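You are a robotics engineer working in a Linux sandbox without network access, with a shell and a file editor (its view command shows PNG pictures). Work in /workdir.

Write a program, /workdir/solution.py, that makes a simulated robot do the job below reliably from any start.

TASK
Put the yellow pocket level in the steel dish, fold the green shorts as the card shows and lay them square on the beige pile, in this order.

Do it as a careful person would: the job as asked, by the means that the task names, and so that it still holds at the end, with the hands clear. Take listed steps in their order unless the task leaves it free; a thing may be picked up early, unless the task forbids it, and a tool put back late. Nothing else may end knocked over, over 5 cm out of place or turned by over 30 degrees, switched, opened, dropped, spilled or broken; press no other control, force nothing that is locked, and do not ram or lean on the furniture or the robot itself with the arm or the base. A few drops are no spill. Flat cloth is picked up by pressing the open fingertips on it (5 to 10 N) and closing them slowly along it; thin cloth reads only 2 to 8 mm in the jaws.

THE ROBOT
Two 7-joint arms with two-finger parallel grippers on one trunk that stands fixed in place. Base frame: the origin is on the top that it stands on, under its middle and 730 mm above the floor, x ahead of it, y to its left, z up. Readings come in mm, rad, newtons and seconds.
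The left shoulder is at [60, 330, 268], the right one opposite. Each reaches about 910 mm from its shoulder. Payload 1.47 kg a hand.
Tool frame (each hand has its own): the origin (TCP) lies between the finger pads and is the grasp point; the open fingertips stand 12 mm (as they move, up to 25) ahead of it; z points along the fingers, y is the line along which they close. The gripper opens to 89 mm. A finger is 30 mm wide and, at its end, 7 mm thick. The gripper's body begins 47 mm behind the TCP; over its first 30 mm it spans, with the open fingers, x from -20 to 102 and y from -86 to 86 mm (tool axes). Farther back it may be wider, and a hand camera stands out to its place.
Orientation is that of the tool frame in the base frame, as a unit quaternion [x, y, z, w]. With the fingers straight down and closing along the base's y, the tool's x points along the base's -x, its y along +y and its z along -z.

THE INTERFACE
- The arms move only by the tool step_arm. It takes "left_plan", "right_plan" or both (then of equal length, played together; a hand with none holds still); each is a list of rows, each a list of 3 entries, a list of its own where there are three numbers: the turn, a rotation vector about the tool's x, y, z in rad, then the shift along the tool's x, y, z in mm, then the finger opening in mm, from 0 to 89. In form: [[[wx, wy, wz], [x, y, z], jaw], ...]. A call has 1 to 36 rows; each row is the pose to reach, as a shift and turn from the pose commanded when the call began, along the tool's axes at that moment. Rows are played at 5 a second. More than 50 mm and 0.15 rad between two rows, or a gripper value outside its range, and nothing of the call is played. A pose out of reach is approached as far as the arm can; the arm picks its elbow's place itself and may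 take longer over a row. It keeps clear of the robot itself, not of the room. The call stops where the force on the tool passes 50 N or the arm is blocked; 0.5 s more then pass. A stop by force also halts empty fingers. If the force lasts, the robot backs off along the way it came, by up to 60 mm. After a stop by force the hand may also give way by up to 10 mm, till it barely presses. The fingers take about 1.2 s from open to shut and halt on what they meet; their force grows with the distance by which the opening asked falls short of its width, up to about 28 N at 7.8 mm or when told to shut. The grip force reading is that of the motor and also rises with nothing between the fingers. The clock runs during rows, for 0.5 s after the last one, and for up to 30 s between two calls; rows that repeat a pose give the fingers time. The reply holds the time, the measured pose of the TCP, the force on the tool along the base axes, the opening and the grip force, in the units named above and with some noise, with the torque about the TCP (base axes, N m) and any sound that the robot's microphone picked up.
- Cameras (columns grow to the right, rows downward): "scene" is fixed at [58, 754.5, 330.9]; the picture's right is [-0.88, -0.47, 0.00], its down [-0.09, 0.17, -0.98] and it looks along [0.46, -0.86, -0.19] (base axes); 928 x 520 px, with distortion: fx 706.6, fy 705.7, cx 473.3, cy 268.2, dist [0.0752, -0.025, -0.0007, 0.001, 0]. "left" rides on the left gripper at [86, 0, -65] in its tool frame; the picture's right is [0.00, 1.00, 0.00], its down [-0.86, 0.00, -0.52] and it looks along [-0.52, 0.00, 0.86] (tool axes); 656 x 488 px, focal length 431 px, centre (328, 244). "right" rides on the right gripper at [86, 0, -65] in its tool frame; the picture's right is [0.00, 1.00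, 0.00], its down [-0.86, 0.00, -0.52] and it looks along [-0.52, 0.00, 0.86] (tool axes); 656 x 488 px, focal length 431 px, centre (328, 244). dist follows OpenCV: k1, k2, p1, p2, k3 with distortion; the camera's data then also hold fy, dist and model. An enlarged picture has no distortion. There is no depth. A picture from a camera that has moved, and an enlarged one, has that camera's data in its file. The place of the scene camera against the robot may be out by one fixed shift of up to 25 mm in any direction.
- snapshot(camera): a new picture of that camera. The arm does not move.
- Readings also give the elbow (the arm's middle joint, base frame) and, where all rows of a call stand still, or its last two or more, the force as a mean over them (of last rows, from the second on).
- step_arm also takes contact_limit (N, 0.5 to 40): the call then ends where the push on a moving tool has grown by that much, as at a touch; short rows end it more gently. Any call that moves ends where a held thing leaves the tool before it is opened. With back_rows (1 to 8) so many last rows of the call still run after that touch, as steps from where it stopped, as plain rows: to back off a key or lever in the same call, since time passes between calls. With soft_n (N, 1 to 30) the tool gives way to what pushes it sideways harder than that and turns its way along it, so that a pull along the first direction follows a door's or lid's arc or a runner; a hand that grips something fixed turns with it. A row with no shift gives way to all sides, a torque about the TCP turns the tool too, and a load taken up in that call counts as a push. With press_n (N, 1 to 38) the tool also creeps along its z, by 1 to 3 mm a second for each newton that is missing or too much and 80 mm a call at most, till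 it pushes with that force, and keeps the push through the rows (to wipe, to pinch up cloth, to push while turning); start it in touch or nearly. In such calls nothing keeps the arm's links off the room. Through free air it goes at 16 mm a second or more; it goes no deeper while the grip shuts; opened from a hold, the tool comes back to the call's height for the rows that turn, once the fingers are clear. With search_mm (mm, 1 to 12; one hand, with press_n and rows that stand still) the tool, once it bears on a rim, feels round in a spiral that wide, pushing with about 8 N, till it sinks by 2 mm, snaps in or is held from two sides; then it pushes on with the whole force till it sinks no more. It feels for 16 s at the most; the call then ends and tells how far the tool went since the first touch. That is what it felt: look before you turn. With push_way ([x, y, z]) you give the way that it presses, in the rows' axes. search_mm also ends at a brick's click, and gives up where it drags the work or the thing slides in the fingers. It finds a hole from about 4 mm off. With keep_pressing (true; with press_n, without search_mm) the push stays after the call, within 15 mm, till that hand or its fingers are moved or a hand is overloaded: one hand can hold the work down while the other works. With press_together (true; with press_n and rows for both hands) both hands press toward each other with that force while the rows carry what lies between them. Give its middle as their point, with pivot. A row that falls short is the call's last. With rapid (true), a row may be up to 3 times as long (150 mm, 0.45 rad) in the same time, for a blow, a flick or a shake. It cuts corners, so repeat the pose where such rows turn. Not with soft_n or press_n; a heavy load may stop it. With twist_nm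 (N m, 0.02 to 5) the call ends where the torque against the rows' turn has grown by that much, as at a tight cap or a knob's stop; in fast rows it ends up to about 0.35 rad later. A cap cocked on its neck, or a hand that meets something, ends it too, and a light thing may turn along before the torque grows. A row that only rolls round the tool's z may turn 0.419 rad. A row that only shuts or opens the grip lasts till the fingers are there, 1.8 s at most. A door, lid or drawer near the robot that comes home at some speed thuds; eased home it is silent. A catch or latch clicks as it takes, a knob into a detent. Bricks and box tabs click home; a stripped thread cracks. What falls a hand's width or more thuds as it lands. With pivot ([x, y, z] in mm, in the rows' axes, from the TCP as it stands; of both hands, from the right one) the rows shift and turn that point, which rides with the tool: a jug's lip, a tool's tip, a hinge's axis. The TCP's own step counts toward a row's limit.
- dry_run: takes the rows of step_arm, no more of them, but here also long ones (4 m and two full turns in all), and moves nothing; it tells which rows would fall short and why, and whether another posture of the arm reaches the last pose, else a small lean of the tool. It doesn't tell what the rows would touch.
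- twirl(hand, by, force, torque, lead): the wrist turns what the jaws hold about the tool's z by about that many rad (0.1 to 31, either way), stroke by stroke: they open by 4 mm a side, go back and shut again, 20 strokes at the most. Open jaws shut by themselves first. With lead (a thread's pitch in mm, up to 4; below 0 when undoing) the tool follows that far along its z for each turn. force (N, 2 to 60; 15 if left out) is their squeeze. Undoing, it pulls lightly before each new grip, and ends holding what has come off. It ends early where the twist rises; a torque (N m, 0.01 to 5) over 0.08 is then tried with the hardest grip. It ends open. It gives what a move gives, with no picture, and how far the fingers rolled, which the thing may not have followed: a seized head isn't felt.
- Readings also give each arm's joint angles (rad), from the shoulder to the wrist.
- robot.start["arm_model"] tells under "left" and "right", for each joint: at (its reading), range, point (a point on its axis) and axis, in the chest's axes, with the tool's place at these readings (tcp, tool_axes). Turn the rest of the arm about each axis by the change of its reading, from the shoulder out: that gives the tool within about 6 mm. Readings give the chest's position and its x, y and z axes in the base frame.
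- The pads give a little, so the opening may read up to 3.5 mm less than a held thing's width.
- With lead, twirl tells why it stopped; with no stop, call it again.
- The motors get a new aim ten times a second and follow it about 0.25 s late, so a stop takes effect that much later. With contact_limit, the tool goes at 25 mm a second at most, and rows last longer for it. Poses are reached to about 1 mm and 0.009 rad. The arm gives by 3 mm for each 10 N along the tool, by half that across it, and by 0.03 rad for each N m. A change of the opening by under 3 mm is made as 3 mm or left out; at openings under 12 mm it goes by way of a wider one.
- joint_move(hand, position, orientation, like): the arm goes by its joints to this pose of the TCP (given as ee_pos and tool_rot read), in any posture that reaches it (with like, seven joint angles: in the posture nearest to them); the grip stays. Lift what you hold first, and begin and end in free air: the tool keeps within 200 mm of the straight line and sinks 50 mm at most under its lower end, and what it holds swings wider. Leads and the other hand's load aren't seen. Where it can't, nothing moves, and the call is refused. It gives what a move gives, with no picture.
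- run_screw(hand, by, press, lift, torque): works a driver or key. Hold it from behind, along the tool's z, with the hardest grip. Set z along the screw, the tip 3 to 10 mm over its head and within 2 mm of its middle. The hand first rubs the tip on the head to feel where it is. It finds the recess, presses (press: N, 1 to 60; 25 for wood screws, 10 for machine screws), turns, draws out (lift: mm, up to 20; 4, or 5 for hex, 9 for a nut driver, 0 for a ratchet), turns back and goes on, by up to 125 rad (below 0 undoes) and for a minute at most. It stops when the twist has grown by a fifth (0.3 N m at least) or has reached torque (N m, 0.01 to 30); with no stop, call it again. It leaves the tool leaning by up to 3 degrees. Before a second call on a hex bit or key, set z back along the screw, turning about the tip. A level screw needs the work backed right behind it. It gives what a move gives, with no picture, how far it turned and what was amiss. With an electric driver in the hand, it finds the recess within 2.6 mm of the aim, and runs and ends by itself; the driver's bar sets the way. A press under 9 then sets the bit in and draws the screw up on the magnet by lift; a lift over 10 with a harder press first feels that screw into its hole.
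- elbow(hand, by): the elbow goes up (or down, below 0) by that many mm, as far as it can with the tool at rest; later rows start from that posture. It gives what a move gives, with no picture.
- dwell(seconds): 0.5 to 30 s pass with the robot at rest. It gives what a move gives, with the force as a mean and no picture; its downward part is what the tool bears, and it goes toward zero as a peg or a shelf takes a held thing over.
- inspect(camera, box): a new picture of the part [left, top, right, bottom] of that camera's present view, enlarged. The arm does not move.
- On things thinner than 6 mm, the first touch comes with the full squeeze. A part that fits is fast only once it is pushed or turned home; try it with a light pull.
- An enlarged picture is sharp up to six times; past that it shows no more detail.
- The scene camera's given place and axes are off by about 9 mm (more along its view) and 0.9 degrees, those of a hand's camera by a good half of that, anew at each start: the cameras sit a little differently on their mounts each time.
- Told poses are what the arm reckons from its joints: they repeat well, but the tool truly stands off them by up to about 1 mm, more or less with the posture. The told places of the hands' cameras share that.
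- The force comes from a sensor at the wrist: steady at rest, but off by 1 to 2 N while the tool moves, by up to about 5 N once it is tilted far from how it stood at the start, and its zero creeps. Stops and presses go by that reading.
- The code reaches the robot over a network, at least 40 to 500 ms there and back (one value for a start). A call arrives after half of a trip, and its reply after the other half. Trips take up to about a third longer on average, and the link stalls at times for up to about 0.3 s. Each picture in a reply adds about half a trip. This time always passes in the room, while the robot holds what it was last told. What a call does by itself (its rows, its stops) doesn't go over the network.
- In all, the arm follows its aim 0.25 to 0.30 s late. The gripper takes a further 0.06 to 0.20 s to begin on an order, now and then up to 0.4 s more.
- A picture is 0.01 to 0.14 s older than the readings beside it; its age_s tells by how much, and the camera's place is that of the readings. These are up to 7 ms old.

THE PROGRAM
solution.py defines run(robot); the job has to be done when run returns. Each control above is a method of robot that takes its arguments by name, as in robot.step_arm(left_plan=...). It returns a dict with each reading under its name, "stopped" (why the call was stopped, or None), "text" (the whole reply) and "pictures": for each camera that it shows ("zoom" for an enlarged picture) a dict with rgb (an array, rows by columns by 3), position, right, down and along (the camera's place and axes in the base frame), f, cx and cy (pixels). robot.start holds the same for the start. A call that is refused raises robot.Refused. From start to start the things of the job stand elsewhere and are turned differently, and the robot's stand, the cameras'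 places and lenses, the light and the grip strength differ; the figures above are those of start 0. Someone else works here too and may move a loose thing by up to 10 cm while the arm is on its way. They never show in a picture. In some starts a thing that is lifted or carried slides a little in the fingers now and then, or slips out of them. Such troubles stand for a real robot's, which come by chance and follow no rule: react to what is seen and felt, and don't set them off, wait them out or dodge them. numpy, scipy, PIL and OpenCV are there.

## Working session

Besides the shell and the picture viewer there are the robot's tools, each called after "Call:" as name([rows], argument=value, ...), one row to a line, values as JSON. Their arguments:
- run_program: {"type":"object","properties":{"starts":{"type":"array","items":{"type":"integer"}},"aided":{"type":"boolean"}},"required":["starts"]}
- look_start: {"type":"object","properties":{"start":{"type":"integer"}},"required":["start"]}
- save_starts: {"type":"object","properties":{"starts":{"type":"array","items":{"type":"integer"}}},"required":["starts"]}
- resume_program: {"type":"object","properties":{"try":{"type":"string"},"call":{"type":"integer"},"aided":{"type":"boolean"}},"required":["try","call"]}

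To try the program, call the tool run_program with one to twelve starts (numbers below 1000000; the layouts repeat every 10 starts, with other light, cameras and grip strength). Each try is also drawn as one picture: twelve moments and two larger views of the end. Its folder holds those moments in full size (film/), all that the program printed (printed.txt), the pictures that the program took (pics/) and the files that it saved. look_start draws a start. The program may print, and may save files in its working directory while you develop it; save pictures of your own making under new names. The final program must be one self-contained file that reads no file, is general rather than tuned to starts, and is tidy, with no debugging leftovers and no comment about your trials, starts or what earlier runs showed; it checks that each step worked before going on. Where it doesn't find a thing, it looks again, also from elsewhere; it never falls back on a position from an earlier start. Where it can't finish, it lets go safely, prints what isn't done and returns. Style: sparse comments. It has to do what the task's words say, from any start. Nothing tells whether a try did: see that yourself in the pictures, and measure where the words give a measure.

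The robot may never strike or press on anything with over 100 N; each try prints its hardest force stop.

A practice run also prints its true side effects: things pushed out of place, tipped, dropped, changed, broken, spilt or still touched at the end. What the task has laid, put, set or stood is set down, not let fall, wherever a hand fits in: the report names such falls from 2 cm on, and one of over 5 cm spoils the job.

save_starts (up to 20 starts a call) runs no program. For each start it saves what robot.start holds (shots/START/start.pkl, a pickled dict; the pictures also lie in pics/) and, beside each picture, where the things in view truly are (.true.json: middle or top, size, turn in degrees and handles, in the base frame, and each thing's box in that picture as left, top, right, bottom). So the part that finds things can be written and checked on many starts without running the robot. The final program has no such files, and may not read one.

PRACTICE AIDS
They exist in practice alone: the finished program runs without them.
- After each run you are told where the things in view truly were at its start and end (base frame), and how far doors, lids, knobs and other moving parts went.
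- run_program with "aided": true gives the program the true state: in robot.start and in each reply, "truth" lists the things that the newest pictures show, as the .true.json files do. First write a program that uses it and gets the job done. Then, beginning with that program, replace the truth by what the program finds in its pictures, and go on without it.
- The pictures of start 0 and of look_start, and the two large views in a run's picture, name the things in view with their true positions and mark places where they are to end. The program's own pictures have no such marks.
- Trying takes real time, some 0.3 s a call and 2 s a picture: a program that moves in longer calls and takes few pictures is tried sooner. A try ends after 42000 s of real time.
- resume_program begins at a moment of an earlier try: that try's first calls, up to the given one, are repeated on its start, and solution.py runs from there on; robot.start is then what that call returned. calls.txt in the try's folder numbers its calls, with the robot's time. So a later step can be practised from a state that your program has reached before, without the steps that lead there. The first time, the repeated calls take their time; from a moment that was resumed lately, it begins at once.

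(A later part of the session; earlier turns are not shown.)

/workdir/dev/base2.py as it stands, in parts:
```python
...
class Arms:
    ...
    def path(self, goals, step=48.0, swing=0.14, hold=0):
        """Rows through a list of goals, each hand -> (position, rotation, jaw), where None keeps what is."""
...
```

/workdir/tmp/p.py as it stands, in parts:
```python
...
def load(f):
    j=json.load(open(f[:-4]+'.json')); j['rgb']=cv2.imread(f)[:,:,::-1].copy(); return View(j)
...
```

View /workdir/tmp/a.png

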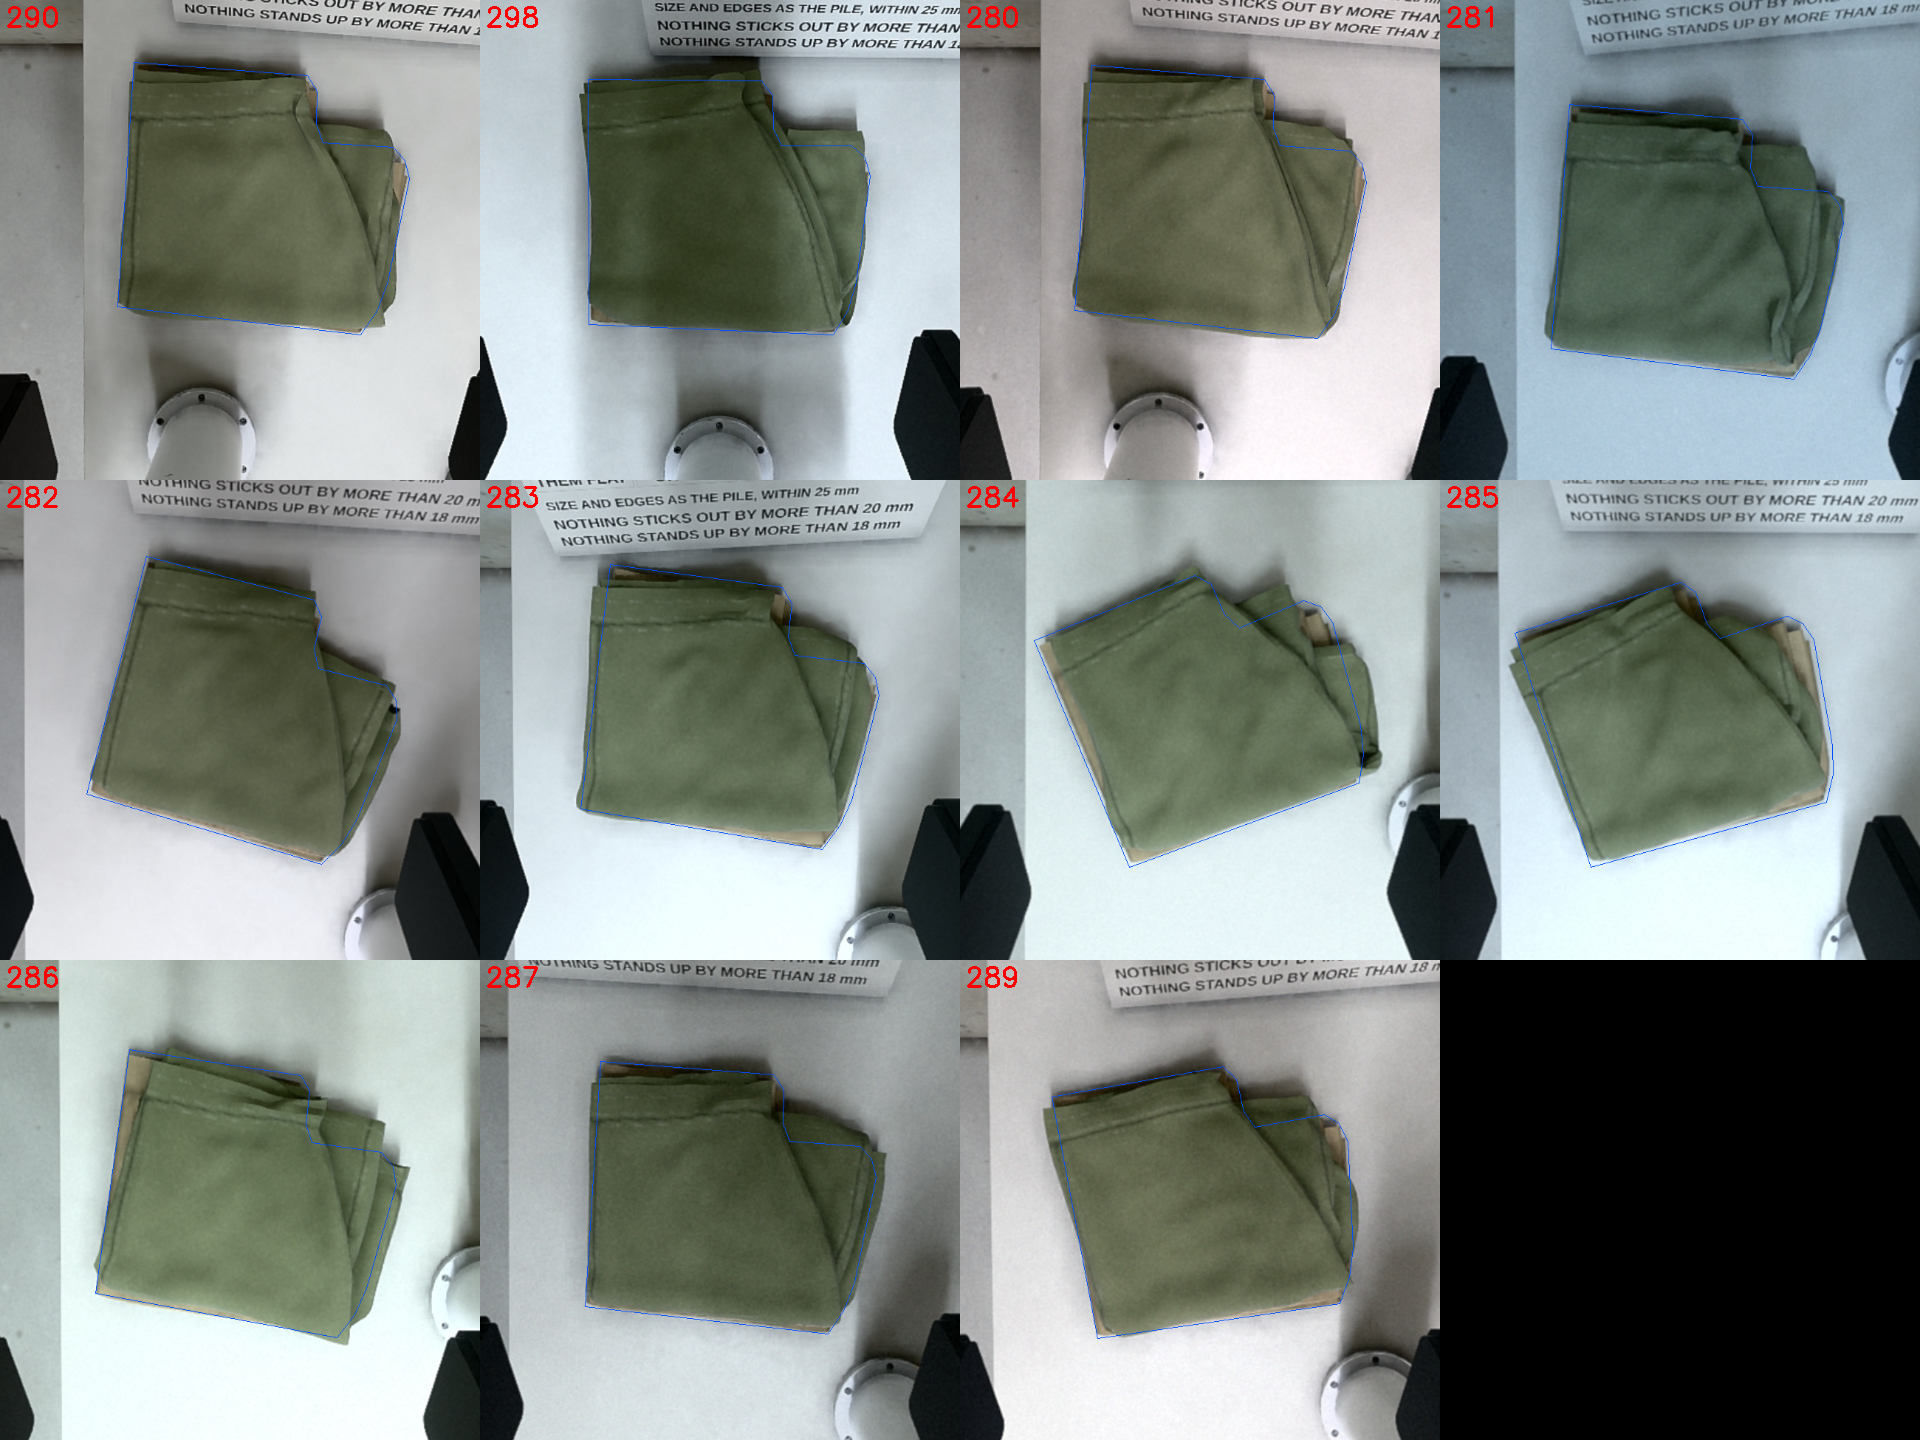

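```bash
cd /workdir; echo 282; grep -h "survey\|^level\|level gripped\|level carried" runs/047_start282/log.txt | cut -c1-200; echo 288; grep -v "place\|   q \|touch" runs/047_start288/log.txt | cut -c1-190 | tail -90
```

```text
282
survey (625,410,-3.5) (272,-308,25.0) (244,682,-14.2) (341,-114,85.9) [337.1  67.5]
level (347,-124,86.1) dish (270,-318,35.0) [157.1  97.4]
   level gripped t=50.3 real=144 | r [351, -120, 30] g17.9 F[-0.1, 0.3, 0.4]
   level carried t=56.7 real=166 | r [272, -318, 56] g0.0 F[-0.3, 0.4, -0.3]
level (268,-325,32.3) dish (210,-414,45.0) [70.5  8. ]
   level gripped t=71.6 real=208 | r [274, -325, 29] g17.9 F[0.3, 0.3, -0.1]
   level carried t=77.7 real=236 | r [211, -415, 37] g17.9 F[-0.3, 0.8, -0.6]
level (204,-414,43.2) dish (210,-416,45.0) [-36.2 -29.8]
level (220,-396,112.0) dish (210,-416,45.0) [-14. -27.]
288
level (146,-171,45.6) dish (400,-314,0.0) [203.  222.7]
   level gripped t=54.2 real=158 | r [140, -170, 29] g17.9 F[-0.1, 0.0, 0.1]
   !! stopped in row 1 (right hand): the force on the tool changed by as much as was asked; the commanded pose now lies on the row's line, as far along as the tool got
   level carried t=61.8 real=188 | r [400, -313, 33] g17.9 F[0.5, -0.2, 2.3]
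   dish score 0.147
level (403,-313,0.1) dish (402,-314,0.0) [-32.1 -33.9]
== k01A t=72.8 real=221 area 57332
   corner left [495.7 -61. ] -> [498.1 -57.4] 109
   pinched t=88.0 real=530 | l [472, -63, 29] g3.6 F[-0.8, 1.8, 8.3]
   q
   carried t=98.6 real=869 | l [196, 341, 296] g3.1 F[0.1, -0.2, -1.4]
== k02T t=101.8 real=970 area 72564
   corner right [255.5 -86.2] -> [249.9 -90.7] 124
   pinched t=115.7 real=1357 | l [196, 341, 296] g3.1 F[0.0, -0.3, -1.6] | r [252, -61, 27] g4.7 F[-1.6, 0.7, 8.1]
   carried t=120.8 real=1519 | l [162, 149, 516] g3.1 F[0.0, -0.7, -1.2] | r [297, -312, 516] g3.9 F[-0.5, 1.1, -1.3]
   carried t=122.9 real=1590 | l [84, 109, 500] g3.1 F[0.6, -0.1, -1.1] | r [206, -323, 501] g3.9 F[-0.3, 1.0, -1.1]
   carried t=127.2 real=1709 | l [448, 233, 75] g3.1 F[-0.3, 0.2, 0.5] | r [581, -234, 75] g3.9 F[-0.5, 0.0, -0.2]
== k03B t=134.6 real=1959 area 87830
   corner left [346.4 155.2] -> [354.6 170.1] 147
   nipped 17 t=184.6 real=2957 | l [380, 160, 71] g0.0 F[0.2, 0.2, 0.1]
   nipped 13 t=221.1 real=4573 | l [380, 161, 67] g0.0 F[0.2, 0.5, -0.1]
   nipped 9 t=265.9 real=5746 | l [380, 161, 63] g1.3 F[0.2, 0.4, 0.0]
   nipped 5 t=278.9 real=6201 | l [380, 161, 59] g1.3 F[0.3, 0.3, 0.8]
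   nipped 2 t=291.8 real=6464 | l [382, 161, 59] g3.6 F[0.4, 2.3, 5.7]
   q
   !! stopped in row 29 (left hand): the held thing left the tool; the commanded pose is now the measured one
   carried t=299.0 real=6586 | l [260, -85, 566] g0.0 F[-0.3, 0.2, 0.2]
TROUBLE the cloth slipped out of the fingers
== k04A t=303.2 real=6605 area 68197
   corner right [ 397.8 -221.8] -> [ 398.3 -217.5] 117
   pinched t=323.0 real=6770 | r [375, -202, 29] g8.1 F[-1.6, 0.7, 8.2]
   q
   carried t=333.2 real=6955 | r [258, -421, 297] g7.3 F[-0.4, 0.2, -0.9]
== k05T t=336.6 real=7022 area 45125
   corner left [ 256.1 -159.8] -> [ 250.8 -143.6] 106
   pinched t=353.4 real=7326 | l [256, -174, 29] g3.6 F[0.7, -0.3, 7.0] | r [258, -420, 297] g7.3 F[-0.2, 0.5, -0.9]
   carried t=357.9 real=7421 | l [180, 92, 518] g3.6 F[0.2, 0.0, -0.7] | r [279, -256, 516] g7.3 F[-0.6, 0.7, -1.7]
   carried t=359.1 real=7449 | l [175, 114, 520] g3.6 F[0.6, -0.4, -0.9] | r [288, -277, 520] g7.3 F[-0.8, 1.3, -1.4]
   carried t=360.4 real=7474 | l [170, 133, 520] g3.6 F[0.6, -1.6, -1.3] | r [294, -296, 520] g7.3 F[-0.8, 2.4, -1.6]
   carried t=362.6 real=7516 | l [83, 108, 500] g3.6 F[1.0, -1.7, -1.1] | r [207, -320, 501] g7.3 F[-0.8, 2.2, -1.4]
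   carried t=366.9 real=7605 | l [453, 220, 77] g3.6 F[0.0, 0.0, 0.0] | r [578, -216, 76] g7.3 F[-0.3, 1.2, -0.2]
== k06B t=374.7 real=7751 area 87371
   corner right [ 301.2 -166.6] -> [ 285.3 -153.4] 88
   nipped 17 t=397.8 real=8095 | r [312, -143, 38] g3.9 F[0.1, 0.4, 0.2]
   q
   carried t=408.8 real=8267 | r [260, -419, 300] g3.9 F[-0.5, 0.4, -0.9]
== k07T t=412.2 real=8327 area 74297
   corner left [229.1  84.1] -> [230.3  88.4] 85
   pinched t=425.7 real=8526 | l [234, 57, 28] g8.1 F[-1.8, -0.9, 8.7] | r [260, -419, 300] g3.9 F[-0.5, 0.4, -1.0]
   carried t=429.8 real=8592 | l [163, 149, 516] g4.4 F[0.6, 0.0, -1.7] | r [298, -311, 519] g3.9 F[-0.6, 0.6, -1.4]
   carried t=431.9 real=8629 | l [83, 110, 500] g3.9 F[0.5, -0.1, -1.2] | r [206, -323, 501] g3.9 F[-0.2, 0.8, -1.5]
   carried t=436.4 real=8701 | l [450, 234, 77] g3.9 F[0.0, 0.3, -0.1] | r [580, -231, 76] g3.9 F[-0.6, 0.3, 0.4]
== k08B t=444.1 real=8830 area 86198
   q
   carried t=457.8 real=9051 | l [198, 343, 302] g3.9 F[0.2, 0.0, -1.2]
== k09T t=461.0 real=9116 area 60109
   corner right [ 233.5 -171. ] -> [ 223.5 -175.3] 64
   pinched t=475.8 real=9376 | l [199, 342, 302] g3.9 F[0.0, -0.2, -1.2] | r [224, -144, 28] g8.3 F[-0.8, 0.7, 8.2]
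   carried t=480.1 real=9458 | l [165, 149, 521] g3.9 F[0.0, -0.2, -1.1] | r [298, -310, 517] g6.8 F[-0.7, 0.7, -1.4]
   carried t=482.2 real=9499 | l [83, 111, 499] g3.9 F[0.3, 0.1, -1.1] | r [206, -322, 501] g6.8 F[-0.3, 0.6, -1.5]
   carried t=486.8 real=9590 | l [450, 234, 76] g3.9 F[-0.1, 0.6, -0.4] | r [579, -235, 73] g6.8 F[-0.2, -0.2, 0.3]
== k10B t=493.7 real=9752 area 87245
   corner left [383.3 196.4] -> [376.6 183.3] 79
   nipped 17 t=531.7 real=10278 | l [401, 201, 69] g2.9 F[0.6, -0.4, 0.9]
TROUBLE no hem corner came free
== k11A t=541.5 real=10336 area 87874
   corner left [ 630.5 -268.5] -> [ 639.8 -251.5] 92
   !! None left hand out of reach, approached as far as the arm can: row 4 (row 4: the arm is stretched; short by 0.0 mm and 0.0 rad)
   pinched t=569.7 real=10642 | l [619, -257, 25] g32.5 F[-0.3, 1.5, 4.1]
   q
   carried t=579.2 real=10789 | l [201, 342, 299] g3.1 F[0.1, 0.0, -1.2]
== k12T t=582.4 real=10836 area 51125
   corner right [ 223.7 -151.9] -> [ 217.3 -158. ] 101
   pinched t=596.2 real=11037 | l [201, 342, 299] g3.1 F[0.0, -0.3, -1.5] | r [214, -127, 27] g6.0 F[0.1, 0.8, 7.3]
   carried t=600.6 real=11098 | l [169, 148, 518] g3.1 F[0.4, -0.2, -1.3] | r [296, -313, 518] g6.0 F[-0.6, 0.7, -1.0]
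   carried t=602.8 real=11128 | l [82, 110, 500] g3.1 F[0.1, -0.3, -1.9] | r [207, -322, 500] g6.0 F[0.0, 0.7, -0.5]
   carried t=607.1 real=11194 | l [447, 234, 75] g3.1 F[-0.9, 0.5, 3.6] | r [581, -234, 75] g5.2 F[-0.4, 0.0, 0.4]
== k13B t=614.5 real=11338 area 81308
   corner left [296.5 175.3] -> [307.8 195.9] 119
   nipped 17 t=670.4 real=12072 | l [336, 191, 70] g4.4 F[0.6, 0.1, -0.1]
   q
   carried t=682.7 real=12239 | l [198, 341, 300] g3.1 F[0.1, -0.4, -0.9]
== k14T t=685.9 real=12285 area 71264
   corner right [ 168.1 -167.2] -> [ 161.7 -169.5] 100
   pinched t=703.2 real=12560 | l [198, 340, 301] g3.1 F[0.2, -0.5, -1.0] | r [179, -144, 27] g6.5 F[-0.6, 1.1, 10.9]
   carried t=708.5 real=12647 | l [165, 147, 520] g3.1 F[0.0, -0.1, -1.4] | r [298, -309, 517] g6.0 F[-0.4, 0.9, -1.0]
   carried t=710.9 real=12684 | l [82, 111, 500] g3.1 F[0.9, 0.3, -1.6] | r [206, -323, 501] g6.0 F[-0.3, 0.8, -1.0]
   carried t=716.0 real=12772 | l [449, 233, 76] g3.1 F[-0.4, 1.1, 0.9] | r [579, -235, 74] g6.0 F[-0.5, 0.0, 0.3]
== k15B t=723.3 real=12890 area 126753
END enough
```

View /workdir/runs/047_start282/film.png

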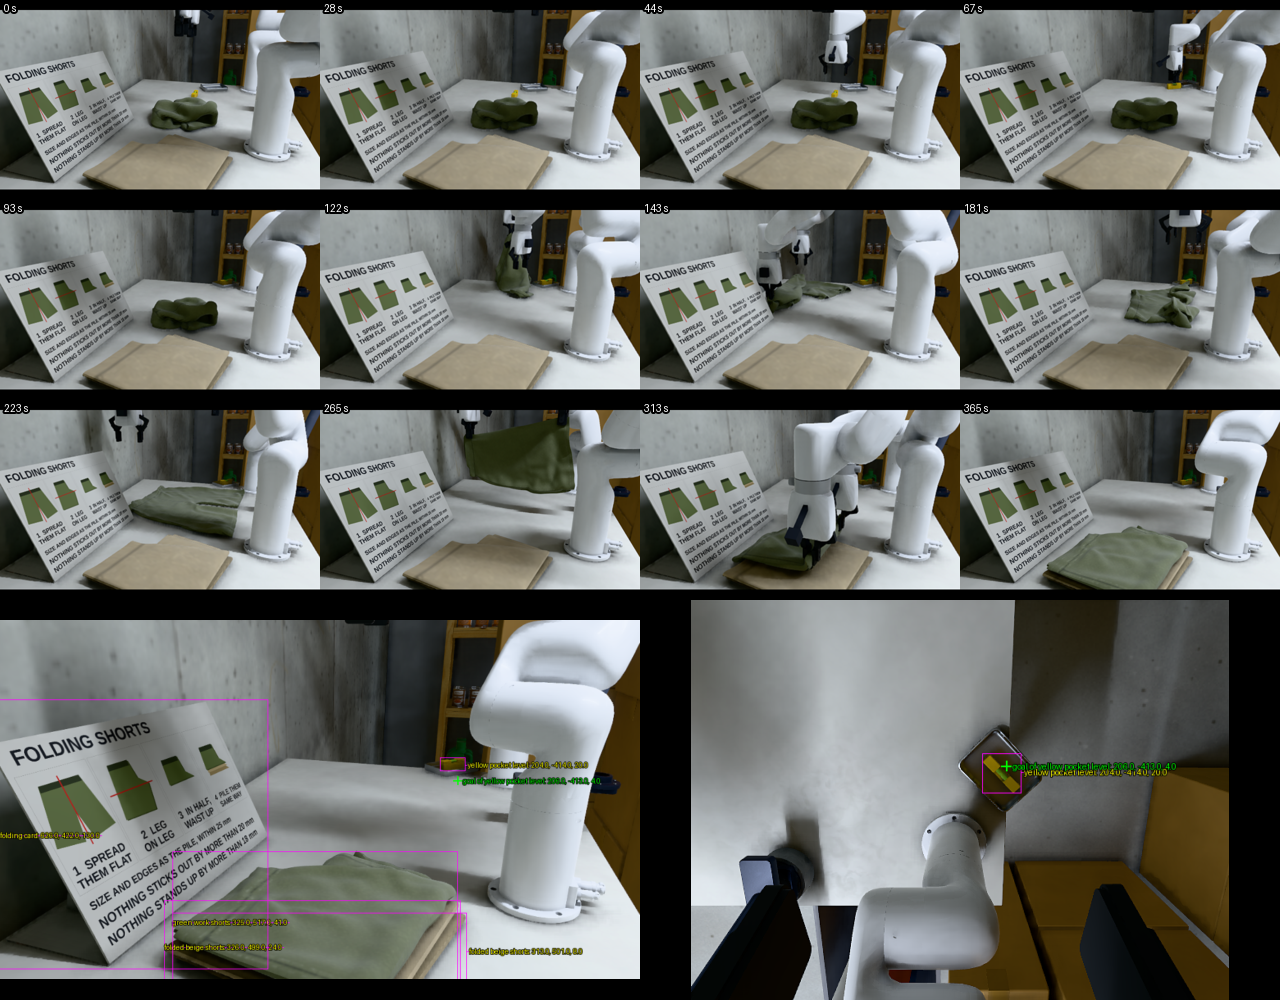

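```bash
cd /workdir; sed -n 1,45p runs/047_start282/log.txt | grep -v "   q " | cut -c1-230; sed -n 20,62p runs/047_start282/calls.txt | tr '\n' ';'; echo; for s in 290 298 280 281 283 284 285 286 287 288 289; do echo "$s $(grep -c 'level gripped' runs/047_start$s/log.txt) grips; $(grep -c 'left the tool' runs/047_start$s/log.txt) slips"; done; python3 - <<'E'
import cv2,glob,os,json,numpy as np
F=[f for f in sorted(glob.glob('/workdir/runs/047_start282/pics/*_right.png'))][1:10]
T=[]
for f in F:
    j=json.load(open(f[:-4]+'.json')); im=cv2.resize(cv2.imread(f),(492,366)); cv2.putText(im,os.path.basename(f)[:3]+' '+str(np.round(j['position']).astype(int).tolist()),(5,22),0,0.7,(0,0,255),2); T.append(im)
cv2.imwrite('/workdir/tmp/a.png',np.vstack([np.hstack(T[i:i+3]) for i in (0,3,6)]))
E
```

```text
variant {}
   dish score 0.133
   pile miss 26.6
   pile miss 1.3
survey (625,410,-3.5) (272,-308,25.0) (244,682,-14.2) (341,-114,85.9) [337.1  67.5]
calibrate left [2.1 4. ] [array([350.5, 136.9]), array([352.4, 143.1])] [array([336.4,  68. , 580.3]), array([336.6,  68.4, 580.2])]
calibrate right [10.8 -8.4] [array([ 335.4, -131. ]), array([ 337.8, -111.8])] [array([ 341.9, -149.4,  579.9]), array([ 341.7, -149.3,  579.2])]
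   dish score 0.105
level (347,-124,86.1) dish (270,-318,35.0) [157.1  97.4]
   level gripped t=50.3 real=144 | r [351, -120, 30] g17.9 F[-0.1, 0.3, 0.4]
   !! stopped in row 1 (right hand): the force on the tool changed by as much as was asked; the commanded pose now lies on the row's line, as far along as the tool got
   !! stopped in row 1 (right hand): the force on the tool changed by as much as was asked; the commanded pose now lies on the row's line, as far along as the tool got
   level carried t=56.7 real=166 | r [272, -318, 56] g0.0 F[-0.3, 0.4, -0.3]
   dish score 0.074
level (268,-325,32.3) dish (210,-414,45.0) [70.5  8. ]
   level gripped t=71.6 real=208 | r [274, -325, 29] g17.9 F[0.3, 0.3, -0.1]
   !! stopped in row 1 (right hand): the force on the tool changed by as much as was asked; the commanded pose now lies on the row's line, as far along as the tool got
   !! stopped in row 1 (right hand): the force on the tool changed by as much as was asked; the commanded pose now lies on the row's line, as far along as the tool got
   level carried t=77.7 real=236 | r [211, -415, 37] g17.9 F[-0.3, 0.8, -0.6]
   dish score 0.117
level (204,-414,43.2) dish (210,-416,45.0) [-36.2 -29.8]
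== k01A t=90.3 real=276 area 57719
   corner right [491.3  93.4] -> [497.2 105.1] 116
   touch t=102.2 real=381 | r [474, 121, 27] g54.5 F[-0.8, -0.8, 5.5]
   pinched t=106.8 real=561 | r [474, 122, 29] g3.9 F[-1.4, 0.3, 7.3]
   q
   place [ 350. -195.] 16 cost 0.4
   carried t=114.7 real=787 | r [440, -513, 298] g3.7 F[-0.2, 0.7, -1.1]
20 36.1 s snapshot;21 38.6 s joint_move;22 38.8 s snapshot;23 42.1 s joint_move;24 43.7 s step_arm;25 43.9 s dry_run;26 44.1 s dry_run;27 44.4 s snapshot;28 44.8 s dry_run;29 46.2 s step_arm;30 48.3 s step_arm;31 50.3 s step_arm;32 53.4 s step_arm;33 55.5 s step_arm;34 56.7 s step_arm;35 58.1 s step_arm;36 59.4 s step_arm;37 61.1 s joint_move;38 61.3 s snapshot;39 63.5 s joint_move;40 64.9 s step_arm;41 65.2 s dry_run;42 65.5 s dry_run;43 65.7 s snapshot;44 66.1 s dry_run;45 67.4 s step_arm;46 69.6 s step_arm;47 71.6 s step_arm;48 73.8 s step_arm;49 76.6 s step_arm;50 77.7 s step_arm;51 79.3 s step_arm;52 80.9 s step_arm;53 82.6 s joint_move;54 82.8 s snapshot;55 83.5 s snapshot;56 85.7 s joint_move;57 85.9 s snapshot;58 87.7 s joint_move;59 90.3 s joint_move;60 90.6 s snapshot;61 93.5 s joint_move;62 96.6 s joint_move;
290 1 grips; 0 slips
298 1 grips; 0 slips
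280 1 grips; 0 slips
281 1 grips; 0 slips
283 1 grips; 0 slips
284 1 grips; 0 slips
285 1 grips; 0 slips
286 1 grips; 0 slips
287 1 grips; 0 slips
288 1 grips; 1 slips
289 1 grips; 0 slips
```

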